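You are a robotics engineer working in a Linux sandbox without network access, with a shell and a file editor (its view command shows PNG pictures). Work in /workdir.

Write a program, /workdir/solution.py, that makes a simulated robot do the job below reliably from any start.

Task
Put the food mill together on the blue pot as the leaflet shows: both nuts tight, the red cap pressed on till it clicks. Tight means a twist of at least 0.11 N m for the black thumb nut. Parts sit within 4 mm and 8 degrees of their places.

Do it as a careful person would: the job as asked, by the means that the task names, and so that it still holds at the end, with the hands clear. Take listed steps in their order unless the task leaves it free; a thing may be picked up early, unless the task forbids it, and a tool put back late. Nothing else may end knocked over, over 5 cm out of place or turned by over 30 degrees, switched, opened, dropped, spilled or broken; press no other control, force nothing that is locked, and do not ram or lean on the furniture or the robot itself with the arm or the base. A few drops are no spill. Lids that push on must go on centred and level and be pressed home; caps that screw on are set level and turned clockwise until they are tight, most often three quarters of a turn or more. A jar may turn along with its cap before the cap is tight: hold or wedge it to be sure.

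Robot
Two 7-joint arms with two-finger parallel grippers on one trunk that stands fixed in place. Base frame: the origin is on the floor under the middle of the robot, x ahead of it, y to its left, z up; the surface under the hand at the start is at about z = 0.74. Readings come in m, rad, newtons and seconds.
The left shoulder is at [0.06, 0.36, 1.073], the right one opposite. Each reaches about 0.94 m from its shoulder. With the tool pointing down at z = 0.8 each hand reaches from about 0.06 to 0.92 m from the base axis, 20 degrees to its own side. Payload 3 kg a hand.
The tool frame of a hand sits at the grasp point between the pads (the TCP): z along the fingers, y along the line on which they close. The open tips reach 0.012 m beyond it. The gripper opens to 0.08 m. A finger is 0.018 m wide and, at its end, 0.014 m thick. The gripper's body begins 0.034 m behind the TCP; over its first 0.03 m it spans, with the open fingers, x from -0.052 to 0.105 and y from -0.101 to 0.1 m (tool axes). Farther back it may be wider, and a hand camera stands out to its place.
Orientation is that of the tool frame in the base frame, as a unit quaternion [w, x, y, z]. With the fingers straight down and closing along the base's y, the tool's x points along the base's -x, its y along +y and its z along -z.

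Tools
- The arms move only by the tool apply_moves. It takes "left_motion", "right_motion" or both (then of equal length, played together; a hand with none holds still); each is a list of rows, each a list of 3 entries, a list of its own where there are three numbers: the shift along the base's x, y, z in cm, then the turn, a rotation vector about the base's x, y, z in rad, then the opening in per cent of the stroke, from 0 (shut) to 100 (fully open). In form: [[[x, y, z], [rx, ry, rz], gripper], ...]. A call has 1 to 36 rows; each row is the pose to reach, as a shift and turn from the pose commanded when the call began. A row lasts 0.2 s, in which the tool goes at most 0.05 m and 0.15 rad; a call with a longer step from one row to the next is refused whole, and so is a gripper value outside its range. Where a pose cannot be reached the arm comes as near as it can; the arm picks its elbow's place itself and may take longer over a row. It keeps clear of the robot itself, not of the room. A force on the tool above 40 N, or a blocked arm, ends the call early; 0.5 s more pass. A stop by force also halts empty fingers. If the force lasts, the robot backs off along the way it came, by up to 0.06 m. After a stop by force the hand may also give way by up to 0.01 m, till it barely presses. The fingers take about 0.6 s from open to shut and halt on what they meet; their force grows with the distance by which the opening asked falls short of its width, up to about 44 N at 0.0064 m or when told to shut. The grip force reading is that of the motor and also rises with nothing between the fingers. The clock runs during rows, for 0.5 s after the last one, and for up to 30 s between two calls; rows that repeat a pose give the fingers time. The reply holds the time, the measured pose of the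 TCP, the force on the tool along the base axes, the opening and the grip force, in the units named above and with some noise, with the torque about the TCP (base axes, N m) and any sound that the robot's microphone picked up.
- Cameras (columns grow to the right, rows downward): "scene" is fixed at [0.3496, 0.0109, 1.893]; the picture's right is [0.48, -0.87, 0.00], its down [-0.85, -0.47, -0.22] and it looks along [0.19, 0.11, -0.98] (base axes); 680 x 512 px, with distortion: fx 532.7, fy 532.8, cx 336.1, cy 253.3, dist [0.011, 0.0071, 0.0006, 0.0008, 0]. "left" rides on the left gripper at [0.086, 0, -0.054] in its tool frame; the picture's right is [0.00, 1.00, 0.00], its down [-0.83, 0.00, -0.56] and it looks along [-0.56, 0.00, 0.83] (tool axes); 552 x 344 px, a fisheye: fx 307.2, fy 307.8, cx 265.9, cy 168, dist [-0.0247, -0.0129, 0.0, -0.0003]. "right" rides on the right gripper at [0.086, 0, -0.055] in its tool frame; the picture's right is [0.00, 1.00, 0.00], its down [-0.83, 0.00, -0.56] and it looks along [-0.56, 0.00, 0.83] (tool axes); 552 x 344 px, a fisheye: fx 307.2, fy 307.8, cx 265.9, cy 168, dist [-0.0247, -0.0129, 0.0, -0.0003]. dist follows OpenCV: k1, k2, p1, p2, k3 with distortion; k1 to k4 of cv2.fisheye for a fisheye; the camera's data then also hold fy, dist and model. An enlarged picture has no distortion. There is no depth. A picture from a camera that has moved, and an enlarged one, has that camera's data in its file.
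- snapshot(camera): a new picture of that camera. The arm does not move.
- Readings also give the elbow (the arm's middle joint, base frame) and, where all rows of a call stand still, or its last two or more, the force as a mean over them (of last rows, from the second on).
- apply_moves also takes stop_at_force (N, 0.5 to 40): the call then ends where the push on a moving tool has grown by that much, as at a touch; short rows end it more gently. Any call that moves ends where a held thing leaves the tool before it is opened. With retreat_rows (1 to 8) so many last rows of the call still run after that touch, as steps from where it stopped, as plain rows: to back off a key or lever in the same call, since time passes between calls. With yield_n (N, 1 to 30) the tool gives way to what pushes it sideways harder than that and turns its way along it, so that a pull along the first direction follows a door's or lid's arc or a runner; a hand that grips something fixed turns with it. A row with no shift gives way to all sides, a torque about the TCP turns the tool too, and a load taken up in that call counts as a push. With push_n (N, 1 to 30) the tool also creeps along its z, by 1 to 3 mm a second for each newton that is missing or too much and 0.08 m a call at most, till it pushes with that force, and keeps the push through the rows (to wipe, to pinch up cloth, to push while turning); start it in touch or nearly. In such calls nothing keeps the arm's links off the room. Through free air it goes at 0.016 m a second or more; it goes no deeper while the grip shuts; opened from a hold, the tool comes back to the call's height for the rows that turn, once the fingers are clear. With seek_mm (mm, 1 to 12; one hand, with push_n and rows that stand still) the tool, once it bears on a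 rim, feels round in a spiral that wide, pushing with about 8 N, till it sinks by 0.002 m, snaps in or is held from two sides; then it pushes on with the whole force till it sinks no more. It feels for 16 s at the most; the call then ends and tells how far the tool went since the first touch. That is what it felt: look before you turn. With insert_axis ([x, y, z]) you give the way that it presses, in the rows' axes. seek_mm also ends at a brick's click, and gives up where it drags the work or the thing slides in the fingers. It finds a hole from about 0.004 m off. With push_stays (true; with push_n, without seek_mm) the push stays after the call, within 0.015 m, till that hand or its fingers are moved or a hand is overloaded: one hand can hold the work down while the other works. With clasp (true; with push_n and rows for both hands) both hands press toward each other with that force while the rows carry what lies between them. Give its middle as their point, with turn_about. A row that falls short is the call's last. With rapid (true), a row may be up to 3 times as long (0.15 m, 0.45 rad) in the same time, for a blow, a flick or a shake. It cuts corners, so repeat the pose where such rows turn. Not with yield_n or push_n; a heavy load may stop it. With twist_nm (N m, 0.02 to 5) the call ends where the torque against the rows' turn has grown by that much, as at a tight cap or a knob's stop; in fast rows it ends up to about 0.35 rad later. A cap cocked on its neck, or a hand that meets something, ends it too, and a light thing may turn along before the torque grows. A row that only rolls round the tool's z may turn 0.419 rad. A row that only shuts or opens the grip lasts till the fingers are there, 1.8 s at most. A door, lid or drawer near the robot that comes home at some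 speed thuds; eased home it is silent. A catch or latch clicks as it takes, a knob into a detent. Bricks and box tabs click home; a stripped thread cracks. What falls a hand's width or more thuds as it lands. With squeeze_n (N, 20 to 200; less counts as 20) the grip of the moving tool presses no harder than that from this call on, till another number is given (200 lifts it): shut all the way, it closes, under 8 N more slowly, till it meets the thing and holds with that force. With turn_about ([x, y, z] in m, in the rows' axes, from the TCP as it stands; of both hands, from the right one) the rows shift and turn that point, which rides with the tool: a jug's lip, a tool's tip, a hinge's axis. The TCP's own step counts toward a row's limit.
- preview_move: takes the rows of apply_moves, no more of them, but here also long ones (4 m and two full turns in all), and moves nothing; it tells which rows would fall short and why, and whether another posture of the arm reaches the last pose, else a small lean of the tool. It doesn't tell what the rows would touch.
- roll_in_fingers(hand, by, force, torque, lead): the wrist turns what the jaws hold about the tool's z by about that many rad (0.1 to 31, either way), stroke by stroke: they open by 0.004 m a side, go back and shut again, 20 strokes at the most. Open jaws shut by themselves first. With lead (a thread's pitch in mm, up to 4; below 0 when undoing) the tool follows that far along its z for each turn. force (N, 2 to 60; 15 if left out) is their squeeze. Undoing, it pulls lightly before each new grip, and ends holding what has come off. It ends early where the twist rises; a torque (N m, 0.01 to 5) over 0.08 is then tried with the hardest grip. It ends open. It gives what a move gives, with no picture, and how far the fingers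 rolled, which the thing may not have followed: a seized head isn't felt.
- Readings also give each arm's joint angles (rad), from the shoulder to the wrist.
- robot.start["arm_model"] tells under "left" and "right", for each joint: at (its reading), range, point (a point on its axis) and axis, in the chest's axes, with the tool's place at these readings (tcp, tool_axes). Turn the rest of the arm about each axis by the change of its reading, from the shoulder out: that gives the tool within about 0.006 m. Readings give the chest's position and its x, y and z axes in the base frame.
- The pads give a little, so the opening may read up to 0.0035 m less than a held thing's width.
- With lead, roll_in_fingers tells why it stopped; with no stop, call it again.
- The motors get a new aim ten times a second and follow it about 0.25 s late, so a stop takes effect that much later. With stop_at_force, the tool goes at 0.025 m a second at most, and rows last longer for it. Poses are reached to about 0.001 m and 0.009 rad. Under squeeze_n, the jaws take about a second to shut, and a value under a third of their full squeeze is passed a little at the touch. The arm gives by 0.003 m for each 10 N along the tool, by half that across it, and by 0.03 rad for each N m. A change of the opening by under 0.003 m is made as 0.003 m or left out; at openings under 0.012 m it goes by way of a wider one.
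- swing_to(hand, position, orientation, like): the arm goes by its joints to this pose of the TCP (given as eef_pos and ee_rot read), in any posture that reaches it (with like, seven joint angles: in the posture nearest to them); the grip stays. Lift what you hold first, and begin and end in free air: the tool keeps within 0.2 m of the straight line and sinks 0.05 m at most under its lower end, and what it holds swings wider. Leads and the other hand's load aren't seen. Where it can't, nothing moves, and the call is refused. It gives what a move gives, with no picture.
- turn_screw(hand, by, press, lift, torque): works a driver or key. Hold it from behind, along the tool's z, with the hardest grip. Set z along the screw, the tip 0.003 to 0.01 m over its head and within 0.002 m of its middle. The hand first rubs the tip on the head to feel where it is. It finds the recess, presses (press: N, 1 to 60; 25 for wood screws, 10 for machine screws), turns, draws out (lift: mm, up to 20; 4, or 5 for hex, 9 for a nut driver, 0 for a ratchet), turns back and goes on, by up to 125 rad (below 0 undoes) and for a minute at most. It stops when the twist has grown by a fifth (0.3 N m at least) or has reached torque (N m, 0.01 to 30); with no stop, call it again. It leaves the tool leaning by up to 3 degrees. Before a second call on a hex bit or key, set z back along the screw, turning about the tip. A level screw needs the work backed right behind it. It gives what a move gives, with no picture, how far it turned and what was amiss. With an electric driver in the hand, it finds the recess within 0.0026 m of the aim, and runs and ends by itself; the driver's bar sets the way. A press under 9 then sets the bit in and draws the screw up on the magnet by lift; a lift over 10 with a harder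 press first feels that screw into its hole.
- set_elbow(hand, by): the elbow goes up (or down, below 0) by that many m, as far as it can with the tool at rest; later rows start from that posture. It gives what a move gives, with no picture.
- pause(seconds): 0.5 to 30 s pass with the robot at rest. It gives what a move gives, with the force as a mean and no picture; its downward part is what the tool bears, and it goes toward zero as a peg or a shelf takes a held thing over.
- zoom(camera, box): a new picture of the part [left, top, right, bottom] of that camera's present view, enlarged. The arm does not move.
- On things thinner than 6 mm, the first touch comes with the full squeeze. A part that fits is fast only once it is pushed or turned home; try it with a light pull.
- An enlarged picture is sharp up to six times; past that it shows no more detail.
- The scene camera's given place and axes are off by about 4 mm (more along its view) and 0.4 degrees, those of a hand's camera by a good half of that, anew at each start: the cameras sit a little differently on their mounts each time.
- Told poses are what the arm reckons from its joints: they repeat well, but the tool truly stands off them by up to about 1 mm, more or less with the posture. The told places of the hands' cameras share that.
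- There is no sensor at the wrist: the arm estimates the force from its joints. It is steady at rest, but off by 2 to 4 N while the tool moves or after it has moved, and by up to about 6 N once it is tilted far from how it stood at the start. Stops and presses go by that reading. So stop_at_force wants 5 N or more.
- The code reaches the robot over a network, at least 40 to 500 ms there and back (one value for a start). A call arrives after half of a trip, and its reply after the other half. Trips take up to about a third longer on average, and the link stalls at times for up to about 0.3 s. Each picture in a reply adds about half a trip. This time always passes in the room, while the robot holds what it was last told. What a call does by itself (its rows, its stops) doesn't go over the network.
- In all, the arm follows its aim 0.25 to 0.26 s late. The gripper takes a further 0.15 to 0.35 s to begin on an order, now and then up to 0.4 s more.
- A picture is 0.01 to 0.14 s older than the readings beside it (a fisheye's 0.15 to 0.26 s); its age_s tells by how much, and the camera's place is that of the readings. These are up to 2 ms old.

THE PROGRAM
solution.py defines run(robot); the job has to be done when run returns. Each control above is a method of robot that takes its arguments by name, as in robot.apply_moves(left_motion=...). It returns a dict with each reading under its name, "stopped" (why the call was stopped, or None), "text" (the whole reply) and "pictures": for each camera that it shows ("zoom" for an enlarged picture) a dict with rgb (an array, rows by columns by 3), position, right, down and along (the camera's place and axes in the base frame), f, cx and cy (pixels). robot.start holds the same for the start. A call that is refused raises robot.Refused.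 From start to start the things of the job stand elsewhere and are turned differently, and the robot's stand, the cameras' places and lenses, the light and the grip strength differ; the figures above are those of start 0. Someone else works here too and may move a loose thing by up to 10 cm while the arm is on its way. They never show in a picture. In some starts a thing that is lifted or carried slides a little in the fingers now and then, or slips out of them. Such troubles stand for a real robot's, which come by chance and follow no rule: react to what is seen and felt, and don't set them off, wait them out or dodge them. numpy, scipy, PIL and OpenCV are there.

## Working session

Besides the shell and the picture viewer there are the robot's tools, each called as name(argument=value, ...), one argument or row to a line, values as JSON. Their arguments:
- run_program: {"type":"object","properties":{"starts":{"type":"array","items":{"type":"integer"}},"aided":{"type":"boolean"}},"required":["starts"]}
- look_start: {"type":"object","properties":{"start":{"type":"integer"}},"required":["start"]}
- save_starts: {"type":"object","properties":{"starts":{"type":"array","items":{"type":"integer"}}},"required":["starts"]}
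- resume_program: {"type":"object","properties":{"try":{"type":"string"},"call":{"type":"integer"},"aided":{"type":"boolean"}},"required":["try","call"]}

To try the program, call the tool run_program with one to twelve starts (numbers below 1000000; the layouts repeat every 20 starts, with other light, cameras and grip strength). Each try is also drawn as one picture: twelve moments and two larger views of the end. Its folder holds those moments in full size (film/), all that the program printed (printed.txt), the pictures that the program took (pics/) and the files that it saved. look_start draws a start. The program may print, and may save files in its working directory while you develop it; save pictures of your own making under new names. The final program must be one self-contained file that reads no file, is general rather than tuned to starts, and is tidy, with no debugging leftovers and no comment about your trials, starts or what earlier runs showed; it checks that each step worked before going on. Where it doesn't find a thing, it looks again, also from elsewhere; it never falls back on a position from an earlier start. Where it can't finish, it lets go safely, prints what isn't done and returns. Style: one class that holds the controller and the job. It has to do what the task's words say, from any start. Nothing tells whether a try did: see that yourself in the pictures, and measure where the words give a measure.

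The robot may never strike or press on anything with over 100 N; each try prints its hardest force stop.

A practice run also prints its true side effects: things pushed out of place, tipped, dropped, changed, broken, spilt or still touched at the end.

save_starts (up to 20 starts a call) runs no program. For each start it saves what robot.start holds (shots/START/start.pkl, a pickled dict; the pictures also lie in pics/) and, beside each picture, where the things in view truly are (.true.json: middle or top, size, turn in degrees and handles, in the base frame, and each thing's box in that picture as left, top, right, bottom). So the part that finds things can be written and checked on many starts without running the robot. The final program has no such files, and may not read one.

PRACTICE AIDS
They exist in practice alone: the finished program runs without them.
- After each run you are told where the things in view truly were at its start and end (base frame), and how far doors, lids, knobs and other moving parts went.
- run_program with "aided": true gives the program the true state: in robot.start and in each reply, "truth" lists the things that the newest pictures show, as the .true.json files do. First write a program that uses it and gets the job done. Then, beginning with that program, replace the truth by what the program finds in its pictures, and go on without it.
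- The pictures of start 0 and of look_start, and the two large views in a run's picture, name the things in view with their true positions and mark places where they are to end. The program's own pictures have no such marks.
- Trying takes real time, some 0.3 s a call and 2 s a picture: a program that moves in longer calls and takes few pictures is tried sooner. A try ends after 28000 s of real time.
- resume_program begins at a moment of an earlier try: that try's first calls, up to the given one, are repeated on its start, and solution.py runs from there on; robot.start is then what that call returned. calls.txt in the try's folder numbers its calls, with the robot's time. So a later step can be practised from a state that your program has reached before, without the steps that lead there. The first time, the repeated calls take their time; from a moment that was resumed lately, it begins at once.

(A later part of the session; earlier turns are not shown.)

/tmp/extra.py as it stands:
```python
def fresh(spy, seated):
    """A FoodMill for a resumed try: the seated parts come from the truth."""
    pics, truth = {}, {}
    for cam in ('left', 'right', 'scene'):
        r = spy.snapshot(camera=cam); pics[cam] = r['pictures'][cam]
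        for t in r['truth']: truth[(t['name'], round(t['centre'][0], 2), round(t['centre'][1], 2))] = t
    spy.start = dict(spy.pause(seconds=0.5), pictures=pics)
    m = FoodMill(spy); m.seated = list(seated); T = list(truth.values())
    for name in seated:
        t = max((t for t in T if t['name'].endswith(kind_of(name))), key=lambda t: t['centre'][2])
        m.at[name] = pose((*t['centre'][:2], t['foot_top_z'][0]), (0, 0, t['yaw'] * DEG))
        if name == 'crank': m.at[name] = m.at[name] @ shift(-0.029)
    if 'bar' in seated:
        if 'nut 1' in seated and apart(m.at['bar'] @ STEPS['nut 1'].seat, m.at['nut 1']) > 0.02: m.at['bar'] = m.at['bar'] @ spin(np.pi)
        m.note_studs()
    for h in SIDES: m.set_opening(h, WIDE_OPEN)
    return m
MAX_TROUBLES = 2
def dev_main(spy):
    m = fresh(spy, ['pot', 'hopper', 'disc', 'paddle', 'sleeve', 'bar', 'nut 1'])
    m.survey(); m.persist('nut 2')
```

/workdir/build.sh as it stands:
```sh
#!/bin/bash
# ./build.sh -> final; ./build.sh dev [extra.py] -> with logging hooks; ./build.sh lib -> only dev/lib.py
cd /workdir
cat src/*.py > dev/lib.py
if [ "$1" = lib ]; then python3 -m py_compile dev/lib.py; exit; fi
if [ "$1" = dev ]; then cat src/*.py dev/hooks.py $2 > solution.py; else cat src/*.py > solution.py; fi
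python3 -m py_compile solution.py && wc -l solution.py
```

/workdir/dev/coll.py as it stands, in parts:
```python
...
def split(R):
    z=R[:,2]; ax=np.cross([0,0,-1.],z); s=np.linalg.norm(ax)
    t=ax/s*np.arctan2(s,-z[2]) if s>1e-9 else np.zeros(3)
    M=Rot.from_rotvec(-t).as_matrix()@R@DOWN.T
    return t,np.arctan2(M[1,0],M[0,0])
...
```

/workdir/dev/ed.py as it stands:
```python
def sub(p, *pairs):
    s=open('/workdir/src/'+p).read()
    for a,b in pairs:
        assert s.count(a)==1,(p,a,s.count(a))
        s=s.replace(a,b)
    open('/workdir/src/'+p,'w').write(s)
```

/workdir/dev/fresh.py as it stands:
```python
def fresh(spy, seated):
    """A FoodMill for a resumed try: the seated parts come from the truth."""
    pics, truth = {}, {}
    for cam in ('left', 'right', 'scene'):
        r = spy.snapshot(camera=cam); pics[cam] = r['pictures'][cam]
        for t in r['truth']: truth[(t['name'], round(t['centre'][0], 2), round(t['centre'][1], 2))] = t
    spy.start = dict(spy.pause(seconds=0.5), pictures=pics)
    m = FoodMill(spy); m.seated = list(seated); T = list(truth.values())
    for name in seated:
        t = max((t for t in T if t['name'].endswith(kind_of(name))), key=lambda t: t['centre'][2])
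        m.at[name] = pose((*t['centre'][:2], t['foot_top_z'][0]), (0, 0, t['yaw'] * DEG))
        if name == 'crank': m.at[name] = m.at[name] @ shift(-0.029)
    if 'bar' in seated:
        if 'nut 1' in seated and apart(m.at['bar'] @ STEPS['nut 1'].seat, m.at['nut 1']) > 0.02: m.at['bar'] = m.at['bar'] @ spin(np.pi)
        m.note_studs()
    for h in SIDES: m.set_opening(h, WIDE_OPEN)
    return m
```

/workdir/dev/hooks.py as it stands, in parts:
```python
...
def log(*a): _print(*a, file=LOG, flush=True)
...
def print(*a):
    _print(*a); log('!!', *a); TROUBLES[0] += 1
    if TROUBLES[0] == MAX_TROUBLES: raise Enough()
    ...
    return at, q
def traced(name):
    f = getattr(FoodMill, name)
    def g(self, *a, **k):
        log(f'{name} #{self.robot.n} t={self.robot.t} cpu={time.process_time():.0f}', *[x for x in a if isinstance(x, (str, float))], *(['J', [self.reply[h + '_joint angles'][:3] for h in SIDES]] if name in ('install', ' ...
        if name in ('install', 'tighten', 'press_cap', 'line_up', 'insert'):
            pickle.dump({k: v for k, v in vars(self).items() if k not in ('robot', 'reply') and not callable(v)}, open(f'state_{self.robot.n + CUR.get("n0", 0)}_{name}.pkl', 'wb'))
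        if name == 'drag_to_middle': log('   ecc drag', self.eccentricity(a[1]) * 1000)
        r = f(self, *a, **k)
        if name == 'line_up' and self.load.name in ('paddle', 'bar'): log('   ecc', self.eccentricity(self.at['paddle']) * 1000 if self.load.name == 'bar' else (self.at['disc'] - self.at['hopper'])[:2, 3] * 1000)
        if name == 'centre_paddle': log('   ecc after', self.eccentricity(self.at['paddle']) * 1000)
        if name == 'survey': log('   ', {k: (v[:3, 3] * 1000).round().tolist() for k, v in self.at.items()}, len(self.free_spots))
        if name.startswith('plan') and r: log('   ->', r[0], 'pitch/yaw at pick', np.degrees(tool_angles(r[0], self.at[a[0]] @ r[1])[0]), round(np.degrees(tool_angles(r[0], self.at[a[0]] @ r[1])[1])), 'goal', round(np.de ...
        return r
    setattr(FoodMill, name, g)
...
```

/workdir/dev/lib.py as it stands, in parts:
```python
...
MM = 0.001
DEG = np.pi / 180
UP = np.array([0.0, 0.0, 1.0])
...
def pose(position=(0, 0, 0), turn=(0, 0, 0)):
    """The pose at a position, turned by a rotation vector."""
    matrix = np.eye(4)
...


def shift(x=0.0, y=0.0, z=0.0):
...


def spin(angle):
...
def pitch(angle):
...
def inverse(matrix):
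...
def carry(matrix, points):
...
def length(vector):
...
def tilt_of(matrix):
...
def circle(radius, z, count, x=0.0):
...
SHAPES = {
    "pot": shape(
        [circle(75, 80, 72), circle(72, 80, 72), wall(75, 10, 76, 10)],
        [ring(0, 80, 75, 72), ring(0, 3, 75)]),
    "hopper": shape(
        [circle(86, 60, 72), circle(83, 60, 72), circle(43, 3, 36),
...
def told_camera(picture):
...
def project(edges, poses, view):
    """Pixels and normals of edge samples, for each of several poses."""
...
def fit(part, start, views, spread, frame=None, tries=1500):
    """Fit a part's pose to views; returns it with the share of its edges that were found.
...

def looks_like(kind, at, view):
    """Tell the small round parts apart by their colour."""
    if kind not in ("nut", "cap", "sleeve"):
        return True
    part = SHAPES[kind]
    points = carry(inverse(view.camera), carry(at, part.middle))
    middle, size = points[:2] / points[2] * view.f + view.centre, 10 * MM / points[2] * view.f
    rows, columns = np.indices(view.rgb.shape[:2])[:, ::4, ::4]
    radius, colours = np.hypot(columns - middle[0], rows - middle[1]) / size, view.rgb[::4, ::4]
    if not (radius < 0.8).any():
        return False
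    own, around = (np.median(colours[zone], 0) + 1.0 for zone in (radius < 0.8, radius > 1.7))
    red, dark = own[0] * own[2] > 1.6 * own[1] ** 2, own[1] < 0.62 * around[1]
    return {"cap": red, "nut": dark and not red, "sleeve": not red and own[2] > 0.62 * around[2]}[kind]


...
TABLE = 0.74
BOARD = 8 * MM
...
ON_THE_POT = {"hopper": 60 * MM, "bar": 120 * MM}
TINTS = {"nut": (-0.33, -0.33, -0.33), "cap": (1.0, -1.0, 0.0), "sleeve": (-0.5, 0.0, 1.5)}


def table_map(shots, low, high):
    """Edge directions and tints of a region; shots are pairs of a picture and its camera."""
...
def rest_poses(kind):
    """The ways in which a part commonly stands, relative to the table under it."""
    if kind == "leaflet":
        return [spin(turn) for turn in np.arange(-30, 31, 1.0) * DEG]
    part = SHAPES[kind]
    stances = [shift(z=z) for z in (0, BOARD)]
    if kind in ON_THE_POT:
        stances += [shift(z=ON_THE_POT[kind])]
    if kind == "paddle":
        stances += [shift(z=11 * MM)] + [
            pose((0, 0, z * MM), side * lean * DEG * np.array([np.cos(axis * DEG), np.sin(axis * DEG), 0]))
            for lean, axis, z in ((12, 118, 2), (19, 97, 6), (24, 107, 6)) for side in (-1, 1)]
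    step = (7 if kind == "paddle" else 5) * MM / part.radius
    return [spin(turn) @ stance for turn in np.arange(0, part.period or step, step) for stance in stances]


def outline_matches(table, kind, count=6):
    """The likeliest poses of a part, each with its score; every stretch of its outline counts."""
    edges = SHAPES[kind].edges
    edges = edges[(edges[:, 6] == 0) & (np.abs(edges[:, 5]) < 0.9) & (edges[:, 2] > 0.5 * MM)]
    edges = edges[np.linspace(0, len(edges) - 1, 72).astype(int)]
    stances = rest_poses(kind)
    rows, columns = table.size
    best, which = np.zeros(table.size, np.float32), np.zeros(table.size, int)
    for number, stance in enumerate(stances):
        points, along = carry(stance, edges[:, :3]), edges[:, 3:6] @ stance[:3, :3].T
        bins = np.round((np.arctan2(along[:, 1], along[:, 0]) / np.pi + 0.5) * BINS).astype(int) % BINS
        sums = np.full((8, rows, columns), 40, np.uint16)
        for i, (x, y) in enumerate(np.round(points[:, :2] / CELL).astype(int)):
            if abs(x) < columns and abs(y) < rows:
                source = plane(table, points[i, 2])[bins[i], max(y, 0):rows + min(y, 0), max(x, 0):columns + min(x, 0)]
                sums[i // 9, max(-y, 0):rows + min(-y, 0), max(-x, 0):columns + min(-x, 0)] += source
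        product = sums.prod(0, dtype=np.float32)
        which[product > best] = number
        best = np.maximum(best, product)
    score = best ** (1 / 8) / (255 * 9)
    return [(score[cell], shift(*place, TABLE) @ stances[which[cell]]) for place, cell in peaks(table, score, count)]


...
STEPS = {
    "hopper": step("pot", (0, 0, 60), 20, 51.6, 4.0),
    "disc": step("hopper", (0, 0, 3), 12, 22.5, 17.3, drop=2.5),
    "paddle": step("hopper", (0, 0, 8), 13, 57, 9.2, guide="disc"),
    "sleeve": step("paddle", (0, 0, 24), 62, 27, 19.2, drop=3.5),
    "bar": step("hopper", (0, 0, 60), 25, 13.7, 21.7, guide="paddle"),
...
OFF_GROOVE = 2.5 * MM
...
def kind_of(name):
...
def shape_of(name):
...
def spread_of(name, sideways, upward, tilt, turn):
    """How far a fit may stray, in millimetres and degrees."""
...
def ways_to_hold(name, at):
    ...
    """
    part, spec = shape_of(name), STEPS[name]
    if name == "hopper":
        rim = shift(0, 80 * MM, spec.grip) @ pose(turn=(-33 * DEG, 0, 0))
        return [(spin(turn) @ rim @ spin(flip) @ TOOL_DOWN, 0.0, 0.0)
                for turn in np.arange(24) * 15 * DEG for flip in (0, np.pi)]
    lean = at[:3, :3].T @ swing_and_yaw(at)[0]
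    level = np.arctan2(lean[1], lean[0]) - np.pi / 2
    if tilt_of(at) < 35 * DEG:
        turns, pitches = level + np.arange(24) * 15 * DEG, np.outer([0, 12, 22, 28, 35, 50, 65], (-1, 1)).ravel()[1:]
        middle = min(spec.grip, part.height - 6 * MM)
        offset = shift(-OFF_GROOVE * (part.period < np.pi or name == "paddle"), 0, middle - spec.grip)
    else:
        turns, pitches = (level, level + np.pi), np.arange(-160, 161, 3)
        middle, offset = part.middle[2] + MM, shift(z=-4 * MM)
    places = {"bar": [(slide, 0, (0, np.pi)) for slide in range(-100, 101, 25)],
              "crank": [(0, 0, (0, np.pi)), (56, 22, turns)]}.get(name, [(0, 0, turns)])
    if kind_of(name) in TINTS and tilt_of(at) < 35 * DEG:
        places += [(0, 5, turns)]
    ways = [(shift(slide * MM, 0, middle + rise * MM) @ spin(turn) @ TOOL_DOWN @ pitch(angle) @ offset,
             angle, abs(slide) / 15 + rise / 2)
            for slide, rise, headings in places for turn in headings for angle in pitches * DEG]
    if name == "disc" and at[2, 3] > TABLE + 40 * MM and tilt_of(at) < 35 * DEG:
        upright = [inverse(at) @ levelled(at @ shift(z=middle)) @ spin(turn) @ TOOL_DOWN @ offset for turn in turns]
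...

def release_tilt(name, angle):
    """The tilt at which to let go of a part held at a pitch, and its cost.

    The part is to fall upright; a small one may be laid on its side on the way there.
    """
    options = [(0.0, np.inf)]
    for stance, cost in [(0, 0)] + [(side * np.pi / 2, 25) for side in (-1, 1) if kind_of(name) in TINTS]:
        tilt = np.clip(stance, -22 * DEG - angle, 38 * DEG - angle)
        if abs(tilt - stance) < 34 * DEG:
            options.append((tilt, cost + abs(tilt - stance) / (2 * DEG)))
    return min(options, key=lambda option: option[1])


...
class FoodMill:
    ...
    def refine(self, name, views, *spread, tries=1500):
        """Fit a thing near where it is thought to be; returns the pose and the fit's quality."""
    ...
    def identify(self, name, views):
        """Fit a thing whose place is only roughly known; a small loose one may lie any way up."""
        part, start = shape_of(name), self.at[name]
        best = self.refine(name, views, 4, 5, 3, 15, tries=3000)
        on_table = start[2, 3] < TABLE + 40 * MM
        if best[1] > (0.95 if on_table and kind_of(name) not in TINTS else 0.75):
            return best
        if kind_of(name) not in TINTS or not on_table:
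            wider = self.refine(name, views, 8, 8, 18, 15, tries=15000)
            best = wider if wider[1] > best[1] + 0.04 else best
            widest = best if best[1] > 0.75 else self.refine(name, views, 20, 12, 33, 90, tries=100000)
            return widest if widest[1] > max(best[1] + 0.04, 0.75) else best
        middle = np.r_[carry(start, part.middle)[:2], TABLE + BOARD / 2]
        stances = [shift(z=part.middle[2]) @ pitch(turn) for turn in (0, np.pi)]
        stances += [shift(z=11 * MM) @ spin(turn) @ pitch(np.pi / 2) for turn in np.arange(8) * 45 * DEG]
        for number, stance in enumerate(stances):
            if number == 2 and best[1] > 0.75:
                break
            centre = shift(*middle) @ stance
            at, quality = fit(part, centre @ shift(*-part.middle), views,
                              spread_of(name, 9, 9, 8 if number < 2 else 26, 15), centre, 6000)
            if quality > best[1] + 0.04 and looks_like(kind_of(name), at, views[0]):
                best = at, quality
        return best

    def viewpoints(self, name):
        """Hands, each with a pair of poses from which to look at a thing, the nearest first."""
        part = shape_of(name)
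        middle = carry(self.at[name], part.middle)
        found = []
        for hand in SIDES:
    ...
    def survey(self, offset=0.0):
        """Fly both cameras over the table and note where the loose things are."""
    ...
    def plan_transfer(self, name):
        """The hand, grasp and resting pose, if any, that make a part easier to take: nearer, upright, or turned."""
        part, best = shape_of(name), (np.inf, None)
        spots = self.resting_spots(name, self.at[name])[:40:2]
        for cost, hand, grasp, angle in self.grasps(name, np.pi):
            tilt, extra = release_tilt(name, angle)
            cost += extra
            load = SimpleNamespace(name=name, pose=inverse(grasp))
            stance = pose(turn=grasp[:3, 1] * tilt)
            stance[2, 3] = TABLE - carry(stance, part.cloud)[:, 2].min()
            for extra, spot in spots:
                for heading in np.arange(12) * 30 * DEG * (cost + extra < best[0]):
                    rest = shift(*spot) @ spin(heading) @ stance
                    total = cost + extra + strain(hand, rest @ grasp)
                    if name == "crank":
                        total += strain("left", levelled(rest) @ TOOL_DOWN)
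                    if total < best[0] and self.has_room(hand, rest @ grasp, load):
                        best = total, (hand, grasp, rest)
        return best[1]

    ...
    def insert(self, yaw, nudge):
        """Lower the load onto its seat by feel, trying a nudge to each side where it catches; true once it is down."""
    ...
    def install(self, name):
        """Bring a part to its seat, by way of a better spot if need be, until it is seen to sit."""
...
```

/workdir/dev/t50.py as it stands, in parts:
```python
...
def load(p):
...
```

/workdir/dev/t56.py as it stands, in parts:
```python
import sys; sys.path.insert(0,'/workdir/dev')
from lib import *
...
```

```bash
cd /workdir; grep -l "^DROP cap.*'tilt', \(180\|87\)" runs/*/log.txt; for f in $(grep -l "^DROP cap.*'tilt', \(180\|87\)" runs/*/log.txt); do grep -A22 -m1 "^DROP cap.*'tilt', \(180\|87\)" $f | cut -c1-200; done; grep -h " cap q=" runs/0[34]*/log.txt | grep -E "T.tilt (180|8[0-9]|9[0-9])" | cut -c1-180 | head
```

```text
runs/029_start41/log.txt
runs/029_start42/log.txt
DROP cap height 160 from [682.6  11.7] ([0.738, -0.082, 0.758], 'tilt', 87, 'yaw', 81.0)
  fit25 #136 cap q=0.31 at [738.1 -82.2 752.1] moved [ 0.1 -0.2  4.3] tilt 3.6 yaw -0.0 err [-0.4 -0.5  3.1] T.tilt 87 T.yaw 81.0 0.3s
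  fit26 #136 cap q=0.39 at [738.3 -81.8 752.4] moved [0.3 0.2 8.4] tilt 7.7 yaw 0.0 err [-0.7 -0.5  3.3] T.tilt 87 T.yaw 81.0 0.2s
  fit27 #136 cap q=0.43 at [736.6 -82.9 767.1] moved [-1.4 -0.9  5.1] tilt 172.6 yaw 58.9 err [-0.4 -0.3  0.2] T.tilt 87 T.yaw 81.0 0.2s
  fit28 #136 cap q=0.76 at [731.6 -80.6 758.5] moved [2.6 1.4 3.5] tilt 94.8 yaw -16.9 err [ 2.2 -1.1 -0.3] T.tilt 87 T.yaw 81.0 0.2s
  fit29 #136 cap q=0.36 at [735.5 -89.8 759. ] moved [ 3.9 -1.4  4. ] tilt 95.5 yaw 65.8 err [1.4 0.3 0.2] T.tilt 87 T.yaw 81.0 0.3s
  fit30 #136 cap q=0.37 at [735.6 -89.4 758.6] moved [-2.4  1.6  3.6] tilt 96.6 yaw 62.2 err [ 1.5  0.6 -0.4] T.tilt 87 T.yaw 81.0 0.3s
  fit31 #136 cap q=0.84 at [745.8 -84.9 757.5] moved [1.4 3.5 2.5] tilt 86.9 yaw 161.8 err [-0.8 -0.2 -0.1] T.tilt 87 T.yaw 81.0 0.3s
  fit32 #136 cap q=0.88 at [745.8 -84.8 757.4] moved [-1.2 -2.8  2.4] tilt 87.0 yaw 163.4 err [-0.8 -0.2 -0.1] T.tilt 87 T.yaw 81.0 0.3s
  fit33 #136 cap q=0.29 at [739.7 -77.9 763.1] moved [-4.6 -2.2  8.1] tilt 101.5 yaw -108.0 err [-1.4 -4.1  3.3] T.tilt 87 T.yaw 81.0 0.3s
  fit34 #136 cap q=0.38 at [739.1 -78.5 763.1] moved [ 1.1 -5.5  8.1] tilt 94.9 yaw -110.0 err [-1.9 -5.   4.4] T.tilt 87 T.yaw 81.0 0.3s
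  fit35 #136 cap q=0.77 at [731.7 -80.5 758.3] moved [ 0.1 -4.8  3.3] tilt 94.1 yaw -16.2 err [ 2.3 -1.1 -0.3] T.tilt 87 T.yaw 81.0 0.2s
FOUND cap [745.8 -84.9 757.5] 87
  fit36 #141 hopper q=0.98 at [655.9 571.3 747.3] moved [-0.1 -0.7 -0.7] tilt 0.1 yaw 94.6 err [-0.2 -0.7 -0.2] T.tilt 0 T.yaw -85.0 0.6s
FOUND hopper [655.9 571.3 747.3] 0
  fit37 #143 hopper q=0.93 at [656.5 570.8 747.7] moved [ 0.7 -0.5  0.3] tilt 0.2 yaw 94.7 err [ 0.7 -1.3  0.2] T.tilt 0 T.yaw -85.0 0.2s
    #145 t=263.1 l [622.9 498.8 799.7] w 0.0202 F [0.6, -2.1, -0.3] M [0.43, 0.1, 0.04] {'stop_at_force': 8} 
    #149 t=271.0 l [612.3 476.6 887.2] w 0.0801 F [0.5, -0.1, -0.5] M [0.27, 0.18, 0.07] {'seconds': 2} 
DROP hopper height 87 from [612.3 476.6] ([0.649, 0.557, 0.788], 'tilt', 0, 'yaw', -83.0)
  fit38 #154 hopper q=0.94 at [649.2 556.8 746.8] moved [ 0.2 -0.2 -0.9] tilt 0.4 yaw 96.7 err [-0.1 -0.1 -0.7] T.tilt 0 T.yaw -83.0 0.6s
  fit39 #154 hopper q=0.87 at [648.8 557.  746.9] moved [-0.2 -0.  -0.7] tilt 0.6 yaw 97.1 err [ 0.1 -0.4 -0.6] T.tilt 0 T.yaw -83.0 1.0s
FOUND hopper [649.2 556.8 746.8] 0
  fit40 #156 hopper q=0.93 at [649.1 555.3 747.3] moved [-0.1 -1.5  0.5] tilt 0.0 yaw 96.9 err [ 0.  -1.7 -0.2] T.tilt 0 T.yaw -83.0 0.2s
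DROP cap height 160 from [ 533.4 -146.8] ([0.456, -0.352, 0.757], 'tilt', 180, 'yaw', 30.0)
  fit23 #136 cap q=0.87 at [ 456.1 -352.4  751.7] moved [ 0.1 -0.4  3.3] tilt 0.6 yaw -0.0 err [ 0.  -0.4  3.7] T.tilt 180 T.yaw 30.0 0.3s
FOUND cap [ 456.1 -352.4  751.7] 0
  fit24 #138 cap q=1.00 at [ 456.1 -352.5  751.2] moved [-0.  -0.2 -0.4] tilt 0.3 yaw -0.0 err [ 0.1 -0.5  3.2] T.tilt 180 T.yaw 30.0 0.1s
    #140 t=242.1 r [ 458.2 -351.1  766.4] w 0.0349 F [-0.2, 0.7, 1.1] M [-0.01, -0.02, 0.15] {'stop_at_force': 8} 
    #144 t=248.9 r [ 457.5 -350.8  816.9] w 0.08 F [-0.8, 0.2, -2.1] M [-0.05, 0.06, -0.08] {'seconds': 2} 
DROP cap height 50 from [ 457.5 -350.8] ([0.457, -0.353, 0.757], 'tilt', 180, 'yaw', 30.0)
  fit25 #150 hopper q=0.93 at [602.9 317.6 747.7] moved [ 0.9 -0.4 -0.3] tilt 0.1 yaw 90.0 err [-0.  -0.4  0.2] T.tilt 0 T.yaw 90.0 0.6s
  fit26 #150 hopper q=0.96 at [603.  317.6 747.5] moved [ 1.  -0.4 -0.5] tilt 0.1 yaw 90.3 err [ 0.  -0.4 -0. ] T.tilt 0 T.yaw 90.0 1.0s
FOUND hopper [602.9 317.6 747.7] 0
  fit27 #152 hopper q=0.84 at [603.  317.5 748.1] moved [ 0.1 -0.1  0.4] tilt 0.1 yaw 90.1 err [ 0.  -0.5  0.6] T.tilt 0 T.yaw 90.0 0.2s
    #154 t=268.2 l [659.6 374.2 799.9] w 0.0195 F [-1.9, 0.7, 0.5] M [0.05, -0.28, 0.34] {'stop_at_force': 8} 
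    #158 t=275.4 l [676.5 391.5 887.9] w 0.0794 F [-2.3, -0.4, 0.5] M [0.24, -0.27, 0.12] {'seconds': 2} 
DROP hopper height 88 from [676.5 391.5] ([0.614, 0.329, 0.788], 'tilt', 0, 'yaw', 91.0)
  fit28 #163 hopper q=0.88 at [613.5 329.  747.5] moved [-0.5  0.  -0.5] tilt 0.5 yaw 91.3 err [-0.3 -0.3  0. ] T.tilt 0 T.yaw 91.0 0.6s
  fit29 #163 hopper q=0.90 at [613.7 328.7 747.8] moved [-0.3 -0.3 -0.3] tilt 0.1 yaw 90.5 err [-0.3 -0.2  0.3] T.tilt 0 T.yaw 91.0 1.0s
FOUND hopper [613.5 329.  747.5] 0
  fit30 #165 hopper q=0.87 at [613.7 328.6 747.9] moved [ 0.3 -0.4  0.3] tilt 0.1 yaw 91.0 err [-0.2 -0.4  0.4] T.tilt 0 T.yaw 91.0 0.2s
    #167 t=291.6 l [668.5 386.6 799.5] w 0.0205 F [-1.6, -1.1, -0.9] M [0.2, -0.06, 0.13] {'stop_at_force': 8} 
    #169 t=296.0 l [630.6 253.7 959.2] w 0.0483 F [-1.6, 0.9, -1.4] M [-0.17, -0.09, 0.3]  heard: thud | HEARD 'thud'
    #171 t=299.8 l [630.4 254.1 959.6] w 0.08 F [-1.1, 0.8, -1.3] M [-0.1, -0.03, 0.33] {'seconds': 2} 
DROP hopper height 160 from [630.4 254.1] ([0.649, 0.328, 0.788], 'tilt', 0, 'yaw', 85.0)
!! end t=299.8 calls=172 cpu=35 real=242
```

```bash
cd /workdir; cat > /tmp/show.py <<'E'
import sys,pickle,cv2,numpy as np
ims=[]
for f in sys.argv[1:]:
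    d=pickle.load(open(f,'rb'))
    for v in d['views']:
        im=cv2.imdecode(v['jpg'],1)[::-1,::-1,::-1]; im=cv2.resize(im,(400,400)); ims.append(im)
while len(ims)%4: ims.append(ims[0]*0)
cv2.imwrite('/workdir/pics/m.png',np.vstack([np.hstack(ims[i:i+4]) for i in range(0,len(ims),4)]))
E
ls runs/029_start42/*cap.pkl; python3 /tmp/show.py runs/029_start42/fit023_cap.pkl runs/029_start42/fit024_cap.pkl runs/029_start42/fit022_cap.pkl runs/029_start42/fit021_cap.pkl runs/029_start41/fit032_cap.pkl
```

```text
runs/029_start42/fit021_cap.pkl
runs/029_start42/fit022_cap.pkl
runs/029_start42/fit023_cap.pkl
runs/029_start42/fit024_cap.pkl
```

View /workdir/pics/m.png

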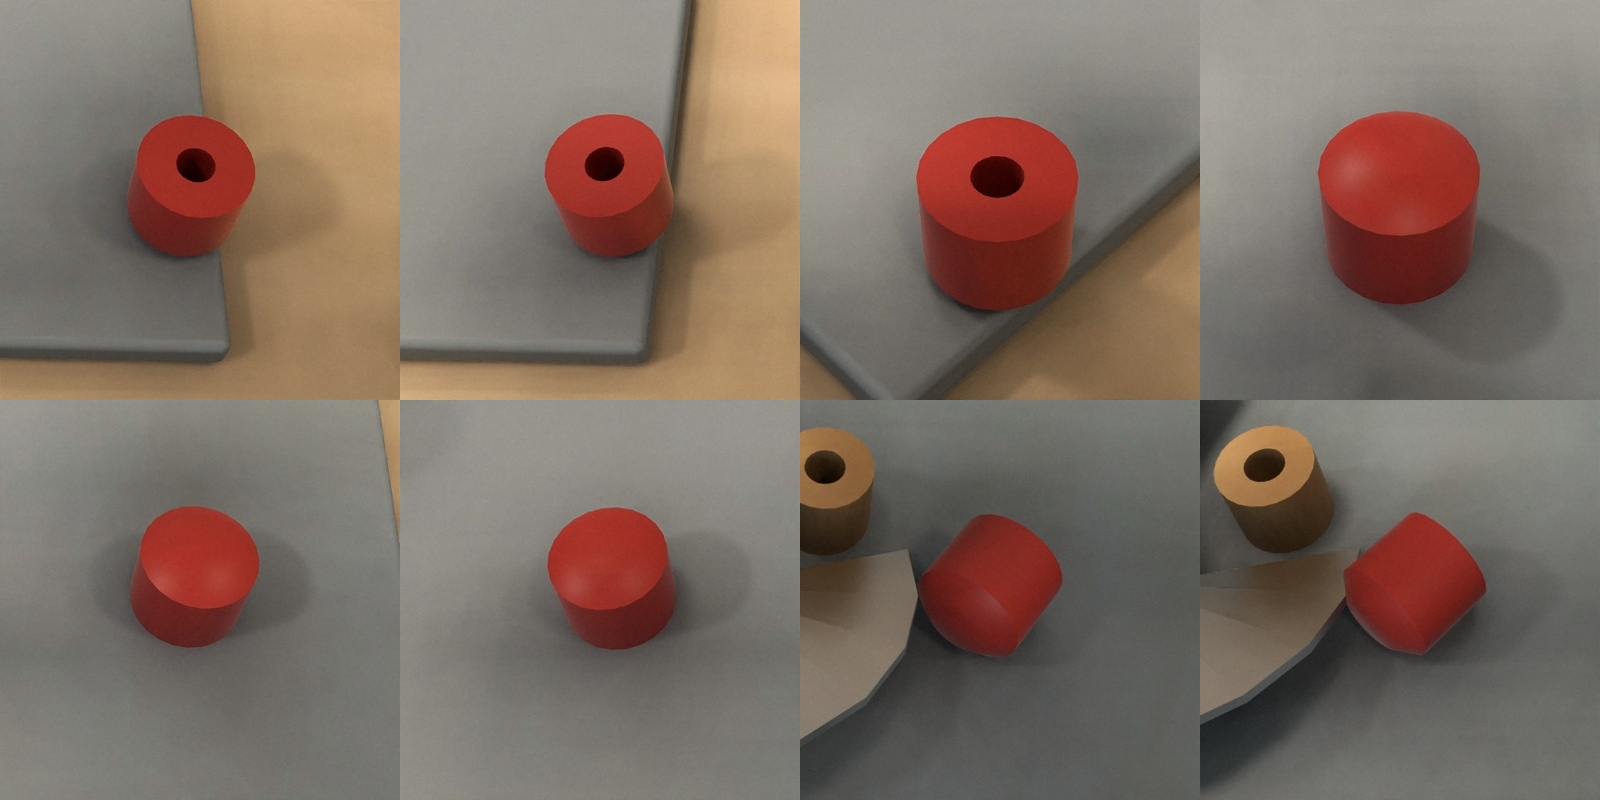

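```bash
cd /workdir; cat > /tmp/e.py <<'E'
import sys; sys.path.insert(0,'/workdir/dev')
from ed import sub
sub('30_vision.py',
('''def looks_like(kind, at, view):
    """Tell the small round parts apart by their colour."""
    if kind not in ("nut", "cap", "sleeve"):
        return True
    part = SHAPES[kind]
    points = carry(inverse(view.camera), carry(at, part.middle))
    middle, size = points[:2] / points[2] * view.f + view.centre, 10 * MM / points[2] * view.f
''','''def right_way_round(cap, views):
    """The cap has the same outline from either end, but only its foot shows the dark bore."""
    rim = 14.8 * MM
    sights = [(inverse(cap @ shift(z=rim / 2)) @ view.camera)[:3, 3] for view in views]
    facing, view = max(((sight[2] / length(sight), view) for sight, view in zip(sights, views)),
                       key=lambda entry: abs(entry[0]))
    end = (cap @ shift(z=rim * (facing > 0)))[None]
    spots = [project(circle(radius, 0, 12), end, view)[0].astype(np.float32) for radius in (1, 6.5)]
    middle, face = (np.median(cv2.remap(view.rgb, spot, None, cv2.INTER_LINEAR)[..., 0]) for spot in spots)
    wrong = abs(facing) > 0.25 and (middle < 0.75 * face) == (facing > 0)
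    return cap @ pose((0, 0, rim), (0, np.pi, 0)) if wrong else cap


def looks_like(kind, at, view):
    """Tell the small round parts apart by their colour."""
    if kind not in ("nut", "cap", "sleeve"):
        return True
    part = SHAPES[kind]
    points = carry(inverse(view.camera), carry(at, part.middle))
    middle, size = points[:2] / points[2] * view.f + view.centre, 10 * MM / points[2] * view.f
'''))
sub('35_survey.py',
('''TINTS = {"nut": (-0.33, -0.33, -0.33), "cap": (1.0, -1.0, 0.0), "sleeve": (-0.5, 0.0, 1.5)}
''','''TINTS = {"nut": (-0.33, -0.33, -0.33), "cap": (1.0, -1.0, 0.0), "sleeve": (-0.5, 0.0, 1.5)}
LEANS = {"nut": (0, 180, 90, 50), "cap": (0, 90), "sleeve": (0, 90)}
'''),
('''    if kind == "paddle":
        stances += [shift(z=11 * MM)] + [''','''    if kind == "crank":
        stances += [pose((0, 0, BOARD / 2 + 10 * MM), (side * np.pi / 2, 0, 0)) for side in (-1, 1)]
    if kind == "paddle":
        stances += [shift(z=11 * MM)] + ['''),
('''def outline_matches(table, kind, count=6):
    """The likeliest poses of a part, each with its score; every stretch of its outline counts."""
    edges = SHAPES[kind].edges
    edges = edges[(edges[:, 6] == 0) & (np.abs(edges[:, 5]) < 0.9) & (edges[:, 2] > 0.5 * MM)]
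    edges = edges[np.linspace(0, len(edges) - 1, 72).astype(int)]
    stances = rest_poses(kind)
''','''def outline(part, stance):
    """Points on a part's edges as they show from above, and the directions of the edges."""
    points, along = carry(stance, part.edges[:, :3]), part.edges[:, 3:6] @ stance[:3, :3].T
    points += np.cross(UP, along) * part.edges[:, 6:]
    level = np.flatnonzero((np.abs(along[:, 2]) < 0.9) & (part.edges[:, 2] > 0.5 * MM))
    chosen = level[np.linspace(0, len(level) - 1, 72).astype(int)]
    return points[chosen], along[chosen]


def outline_matches(table, kind, count=6):
    """The likeliest poses of a part, each with its score; every stretch of its outline counts."""
    stances = rest_poses(kind)
'''),
('''        points, along = carry(stance, edges[:, :3]), edges[:, 3:6] @ stance[:3, :3].T
        bins''','''        points, along = outline(SHAPES[kind], stance)
        bins'''))
sub('50_job.py',
('''        part, start = shape_of(name), self.at[name]
        best = self.refine(name, views, 4, 5, 3, 15, tries=3000)
        on_table = start[2, 3] < TABLE + 40 * MM
        if best[1] > (0.95 if on_table and kind_of(name) not in TINTS else 0.75):
            return best
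        if kind_of(name) not in TINTS or not on_table:
            wider = self.refine(name, views, 8, 8, 18, 15, tries=15000)
            best = wider if wider[1] > best[1] + 0.04 else best
            widest = best if best[1] > 0.75 else self.refine(name, views, 20, 12, 33, 90, tries=100000)
            return widest if widest[1] > max(best[1] + 0.04, 0.75) else best
        middle = np.r_[carry(start, part.middle)[:2], TABLE + BOARD / 2]
        stances = [shift(z=part.middle[2]) @ pitch(turn) for turn in (0, np.pi)]
        stances += [shift(z=11 * MM) @ spin(turn) @ pitch(np.pi / 2) for turn in np.arange(8) * 45 * DEG]
        for number, stance in enumerate(stances):
            if number == 2 and best[1] > 0.75:
                break
            centre = shift(*middle) @ stance
            at, quality = fit(part, centre @ shift(*-part.middle), views,
                              spread_of(name, 9, 9, 8 if number < 2 else 26, 15), centre, 6000)
            if quality > best[1] + 0.04 and looks_like(kind_of(name), at, views[0]):
                best = at, quality
        return best
''','''        best = self.refine(name, views, 4, 5, 3, 15, tries=3000)
        on_table = self.at[name][2, 3] < TABLE + 40 * MM
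        if on_table and kind_of(name) in LEANS:
            return self.try_leans(name, views, best)
        if best[1] > (0.95 if on_table else 0.75):
            return best
        wider = self.refine(name, views, 8, 8, 18, 15, tries=15000)
        best = wider if wider[1] > best[1] + 0.04 else best
        widest = best if best[1] > 0.75 else self.refine(name, views, 20, 12, 33, 90, tries=100000)
        return widest if widest[1] > max(best[1] + 0.04, 0.75) else best

    def try_leans(self, name, views, best):
        """Better a small part's fit by trying each way in which it can lie on the table."""
        kind, part = kind_of(name), shape_of(name)
        middle = shift(*carry(self.at[name], part.middle)[:2], TABLE + BOARD / 2 + 11 * MM)
        for lean in LEANS[kind]:
            lying = 0 < lean < 180
            if lying and best[1] > 0.75:
                break
            for heading in np.arange(8 if lying else 1) * 45 * DEG:
                centre = middle @ spin(heading) @ pitch(lean * DEG)
                at, quality = fit(part, centre @ shift(*-part.middle), views,
                                  spread_of(name, 9, 9, 26 if lying else 8, 15), centre, 6000)
                if quality > best[1] + 0.04 and looks_like(kind, at, views[0]):
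                    best = at, quality
        return (right_way_round(best[0], views), best[1]) if kind == "cap" else best
'''),
('''            tilt, extra = release_tilt(name, angle)
''','''            tilt, extra = release_tilt(name, grasp, angle)
'''))
sub('45_steps.py',
('''    if tilt_of(at) < 35 * DEG:
        turns, pitches = level + np.arange(24) * 15 * DEG, np.outer([0, 12, 22, 28, 35, 50, 65], (-1, 1)).ravel()[1:]
        middle = min(spec.grip, part.height - 6 * MM)
        offset = shift(-OFF_GROOVE * (part.period < np.pi or name == "paddle"), 0, middle - spec.grip)
    else:
        turns, pitches = (level, level + np.pi), np.arange(-160, 161, 3)
        middle, offset = part.middle[2] + MM, shift(z=-4 * MM)
''','''    turns = level + np.arange(0, 360, 180 if 35 * DEG <= tilt_of(at) < 170 * DEG else 15) * DEG
    if tilt_of(at) < 35 * DEG:
        pitches = np.outer([0, 12, 22, 28, 35, 50, 65], (-1, 1)).ravel()[1:]
        middle = min(spec.grip, part.height - 6 * MM)
        offset = shift(-OFF_GROOVE * (part.period < np.pi or name == "paddle"), 0, middle - spec.grip)
    else:
        pitches = np.arange(-177, 181, 3)
        middle, offset = min(spec.grip, part.middle[2] + MM), shift(z=-4 * MM)
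'''),
('''def release_tilt(name, angle):
    """The tilt at which to let go of a part held at a pitch, and its cost.

    The part is to fall upright; a small one may be laid on its side on the way there.
    """
    options = [(0.0, np.inf)]
    for stance, cost in [(0, 0)] + [(side * np.pi / 2, 25) for side in (-1, 1) if kind_of(name) in TINTS]:
        tilt = np.clip(stance, -22 * DEG - angle, 38 * DEG - angle)
        if abs(tilt - stance) < 34 * DEG:
            options.append((tilt, cost + abs(tilt - stance) / (2 * DEG)))
''','''def release_tilt(name, grasp, angle):
    """The tilt at which to let go of a part held at a pitch, and its cost.

    The part is to fall upright; on the way there it may be put down on its side, or just as it lay.
    The higher it is held, the farther the hand can lean.
    """
    leans = np.array((-30, 48) if grasp[2, 3] > 30 * MM else (-22, 38)) * DEG
    options = [(0.0, np.inf)]
    for stance in np.array((0, -90, 90, -180, 180)) * DEG:
        tilt = np.clip(stance, *(leans - angle))
        if abs(tilt - stance) < 34 * DEG:
            options.append((tilt, (abs(tilt - stance) + 0.6 * abs(stance)) / (2 * DEG)))
'''))
E
python3 /tmp/e.py; ./build.sh lib; cat > dev/t61.py <<'E'
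import sys,json,glob,time; sys.path.insert(0,'/workdir/dev')
from lib import *
from PIL import Image
np.set_printoptions(precision=1, suppress=True, linewidth=170)
def pic(f):
    p=json.load(open(f[:-4]+'.json')); p['rgb']=np.array(Image.open(f).convert('RGB')); return p
def shots(run,a,b):
    fs=[f for f in sorted(glob.glob(f'/workdir/runs/{run}/pics/*t.png')) if a<=int(f.split('/')[-1].split('_')[0])<=b]
    return [(pic(f),told_camera(pic(f))) for f in fs]
if __name__=='__main__':
  for a,b in ((1,45),(470,500),(529,560),(590,619)):
    S=shots('047_start205',a,b); M=table_map(S,(0.2,-0.62),(1.02,0.8)); t=time.time()
    print(len(S),[(round(sc,2),(carry(at,SHAPES['crank'].middle)*1000).round().tolist(),round(tilt_of(at)/DEG)) for sc,at in outline_matches(M,'crank',4)],time.time()-t)
E
python3 dev/t61.py
```

```text
15 [(np.float32(0.38), [638.0, -100.0, 763.0], 0), (np.float32(0.34), [443.0, 407.0, 754.0], 90), (np.float32(0.34), [452.0, 443.0, 754.0], 90), (np.float32(0.34), [512.0, 601.0, 754.0], 90)] 2.033869504928589
15 [(np.float32(0.37), [444.0, 480.0, 754.0], 90), (np.float32(0.35), [638.0, -137.0, 771.0], 0), (np.float32(0.35), [443.0, 403.0, 754.0], 90), (np.float32(0.35), [445.0, 419.0, 754.0], 90)] 2.021143674850464
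15 [(np.float32(0.37), [444.0, 478.0, 754.0], 90), (np.float32(0.36), [644.0, -193.0, 754.0], 90), (np.float32(0.35), [452.0, 441.0, 754.0], 90), (np.float32(0.35), [445.0, 421.0, 754.0], 90)] 1.972884178161621
15 [(np.float32(0.37), [642.0, -193.0, 754.0], 90), (np.float32(0.35), [443.0, 405.0, 754.0], 90), (np.float32(0.34), [452.0, 443.0, 754.0], 90), (np.float32(0.33), [451.0, 451.0, 754.0], 90)] 1.9579954147338867
```

```bash
cd /workdir; grep -n "snapshot" runs/047_start205/calls.txt | awk '{print $1,$2}' | cut -d: -f2 | tr '\n' ';' | cut -c1-900; echo; sed -n 455,490p runs/047_start205/calls.txt | tr '\n' ';'
```

```text
5 6.3;7 8.5;9 10.5;11 13.6;13 16.4;15 18.5;21 30.0;23 32.2;25 34.4;27 36.8;29 38.8;31 41.1;33 43.7;35 45.9;37 48.0;417 1171.0;419 1173.9;421 1175.9;423 1178.4;425 1180.6;427 1182.8;430 1190.5;432 1192.7;434 1194.7;436 1197.1;438 1199.1;440 1201.5;442 1203.9;444 1206.0;446 1208.0;474 1300.5;476 1302.9;478 1304.9;480 1307.5;482 1309.6;484 1311.8;488 1323.8;490 1326.0;492 1328.0;494 1330.4;496 1332.4;498 1334.6;500 1337.1;502 1339.3;504 1341.3;533 1416.5;535 1418.7;537 1420.6;539 1423.2;541 1425.1;543 1427.3;546 1434.7;548 1437.1;550 1439.1;552 1441.6;554 1443.8;556 1446.0;558 1448.3;560 1450.5;562 1452.5;603 1558.8;605 1561.0;607 1563.0;609 1565.5;611 1567.5;613 1569.7;616 1577.7;618 1580.6;620 1582.6;622 1585.2;624 1587.2;626 1589.4;628 1591.8;630 1594.1;632 1596.1;663 1681.1;665 1683.2;667 1685.2;669 1687.8;671 1689.8;673 1691.9;676 1700.6;678 1703.6;680 1705.6;682 1708.1;684 1710.1;686 

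455 1256.1 s apply_moves;456 1257.5 s apply_moves;457 1259.8 s apply_moves;458 1261.3 s apply_moves;459 1265.8 s apply_moves;460 1269.8 s apply_moves;461 1270.0 s zoom;462 1272.6 s apply_moves;463 1272.8 s zoom;464 1277.4 s apply_moves;465 1277.7 s zoom;466 1280.2 s apply_moves;467 1280.5 s zoom;468 1287.5 s apply_moves;469 1292.4 s apply_moves;470 1292.7 s zoom;471 1295.2 s apply_moves;472 1295.5 s zoom;473 1300.3 s apply_moves;474 1300.5 s snapshot;475 1302.7 s apply_moves;476 1302.9 s snapshot;477 1304.6 s apply_moves;478 1304.9 s snapshot;479 1307.2 s apply_moves;480 1307.5 s snapshot;481 1309.4 s apply_moves;482 1309.6 s snapshot;483 1311.5 s apply_moves;484 1311.8 s snapshot;485 1315.4 s apply_moves;486 1320.1 s swing_to;487 1323.5 s apply_moves;488 1323.8 s snapshot;489 1325.7 s apply_moves;490 1326.0 s snapshot;
```

```bash
cd /workdir; python3 - <<'E'
s=open('dev/hooks.py').read()
s=s.replace("def traced(name):","""_table_map = table_map; NS = [0]
def table_map(shots, low, high):
    NS[0] += 1
    pickle.dump([(dict(p, rgb=cv2.imencode('.jpg', p['rgb'], [1, 97])[1]), c) for p, c in shots], open(f'shots{NS[0]:02d}.pkl', 'wb'))
    return _table_map(shots, low, high)
def traced(name):""")
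open('dev/hooks.py','w').write(s)
E
cat dev/fresh.py - > /tmp/x.py <<'E'
MAX_TROUBLES = 2
def dev_main(spy):
    m = fresh(spy, ['pot', 'hopper', 'disc', 'paddle', 'sleeve', 'bar', 'nut 1'])
    m.at['nut 2'] = m.at['bar'] @ STEPS['nut 2'].seat; m.seated.append('nut 2')
    m.survey(); m.survey(0.03); m.survey(-0.03)
    t = [t for t in spy.truth if t['name'].endswith('crank')]; log(t)
    m.at['crank'] = min((at for sc, at in outline_matches(m.survey(), 'crank', 12)), key=lambda at: length(at[:2, 3] - (0.64, -0.195)))
    m.install('crank')
E
./build.sh dev /tmp/x.py
```

```text
1701 solution.py
```

resume_program(
  try="047_start205",
  call=473,
  aided=true,
)

```text
start 205: the program ran to its end; ended at 1617 s after 197 calls; force stops 0; side effects: none; picture: runs/050_start205/film.png
truly, at the start (base frame, m): blue enamel pot middle [0.674, 0.266, 0.78], turned -11.0 degrees; mill hopper middle [0.673, 0.522, 0.788], turned -95.0 degrees; sieve disc middle [0.743, -0.176, 0.757], turned -68.0 degrees; mill paddle middle [0.656, 0.082, 0.79], turned -133.0 degrees; spacer sleeve middle [0.532, 0.259, 0.754], turned 2.0 degrees; cross bar middle [0.546, 0.626, 0.752], turned -104.0 degrees; mill crank middle [0.635, -0.101, 0.771], turned 108.0 degrees; black thumb nut middle [0.458, 0.003, 0.748], turned 32.0 degrees; black thumb nut middle [0.548, 0.167, 0.748], turned -72.0 degrees; red spindle cap middle [0.788, 0.042, 0.757], turned -45.0 degrees; paddle board middle [0.661, -0.051, 0.752], turned -87.0 degrees; hopper board middle [0.628, 0.526, 0.744], turned -95.0 degrees
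truly, at the end (base frame, m): blue enamel pot middle [0.675, 0.266, 0.78], turned -9.0 degrees; mill hopper middle [0.674, 0.267, 0.841], turned -124.0 degrees; sieve disc middle [0.675, 0.266, 0.812], turned -47.0 degrees; mill paddle middle [0.674, 0.266, 0.85], turned 57.0 degrees; spacer sleeve middle [0.675, 0.266, 0.845], turned -38.0 degrees; cross bar middle [0.674, 0.267, 0.864], turned -124.0 degrees; mill crank middle [0.604, -0.261, 0.752], turned 111.0 degrees; black thumb nut middle [0.62, 0.186, 0.876], turned 23.0 degrees; black thumb nut middle [0.729, 0.349, 0.876], turned -169.0 degrees; red spindle cap middle [0.788, 0.042, 0.757], turned -45.0 degrees; paddle board middle [0.661, -0.051, 0.752], turned -87.0 degrees
sp)
    ~~~~~~~~~~~~~^^^^^^^^^^^^^^^^^^^
  File "solution.py", line 1322, in approach
    raise RuntimeError(f"the {name} is no longer where it was")
RuntimeError: the crank is no longer where it was

end t=1616.8 calls=197 cpu=51 real=277
```

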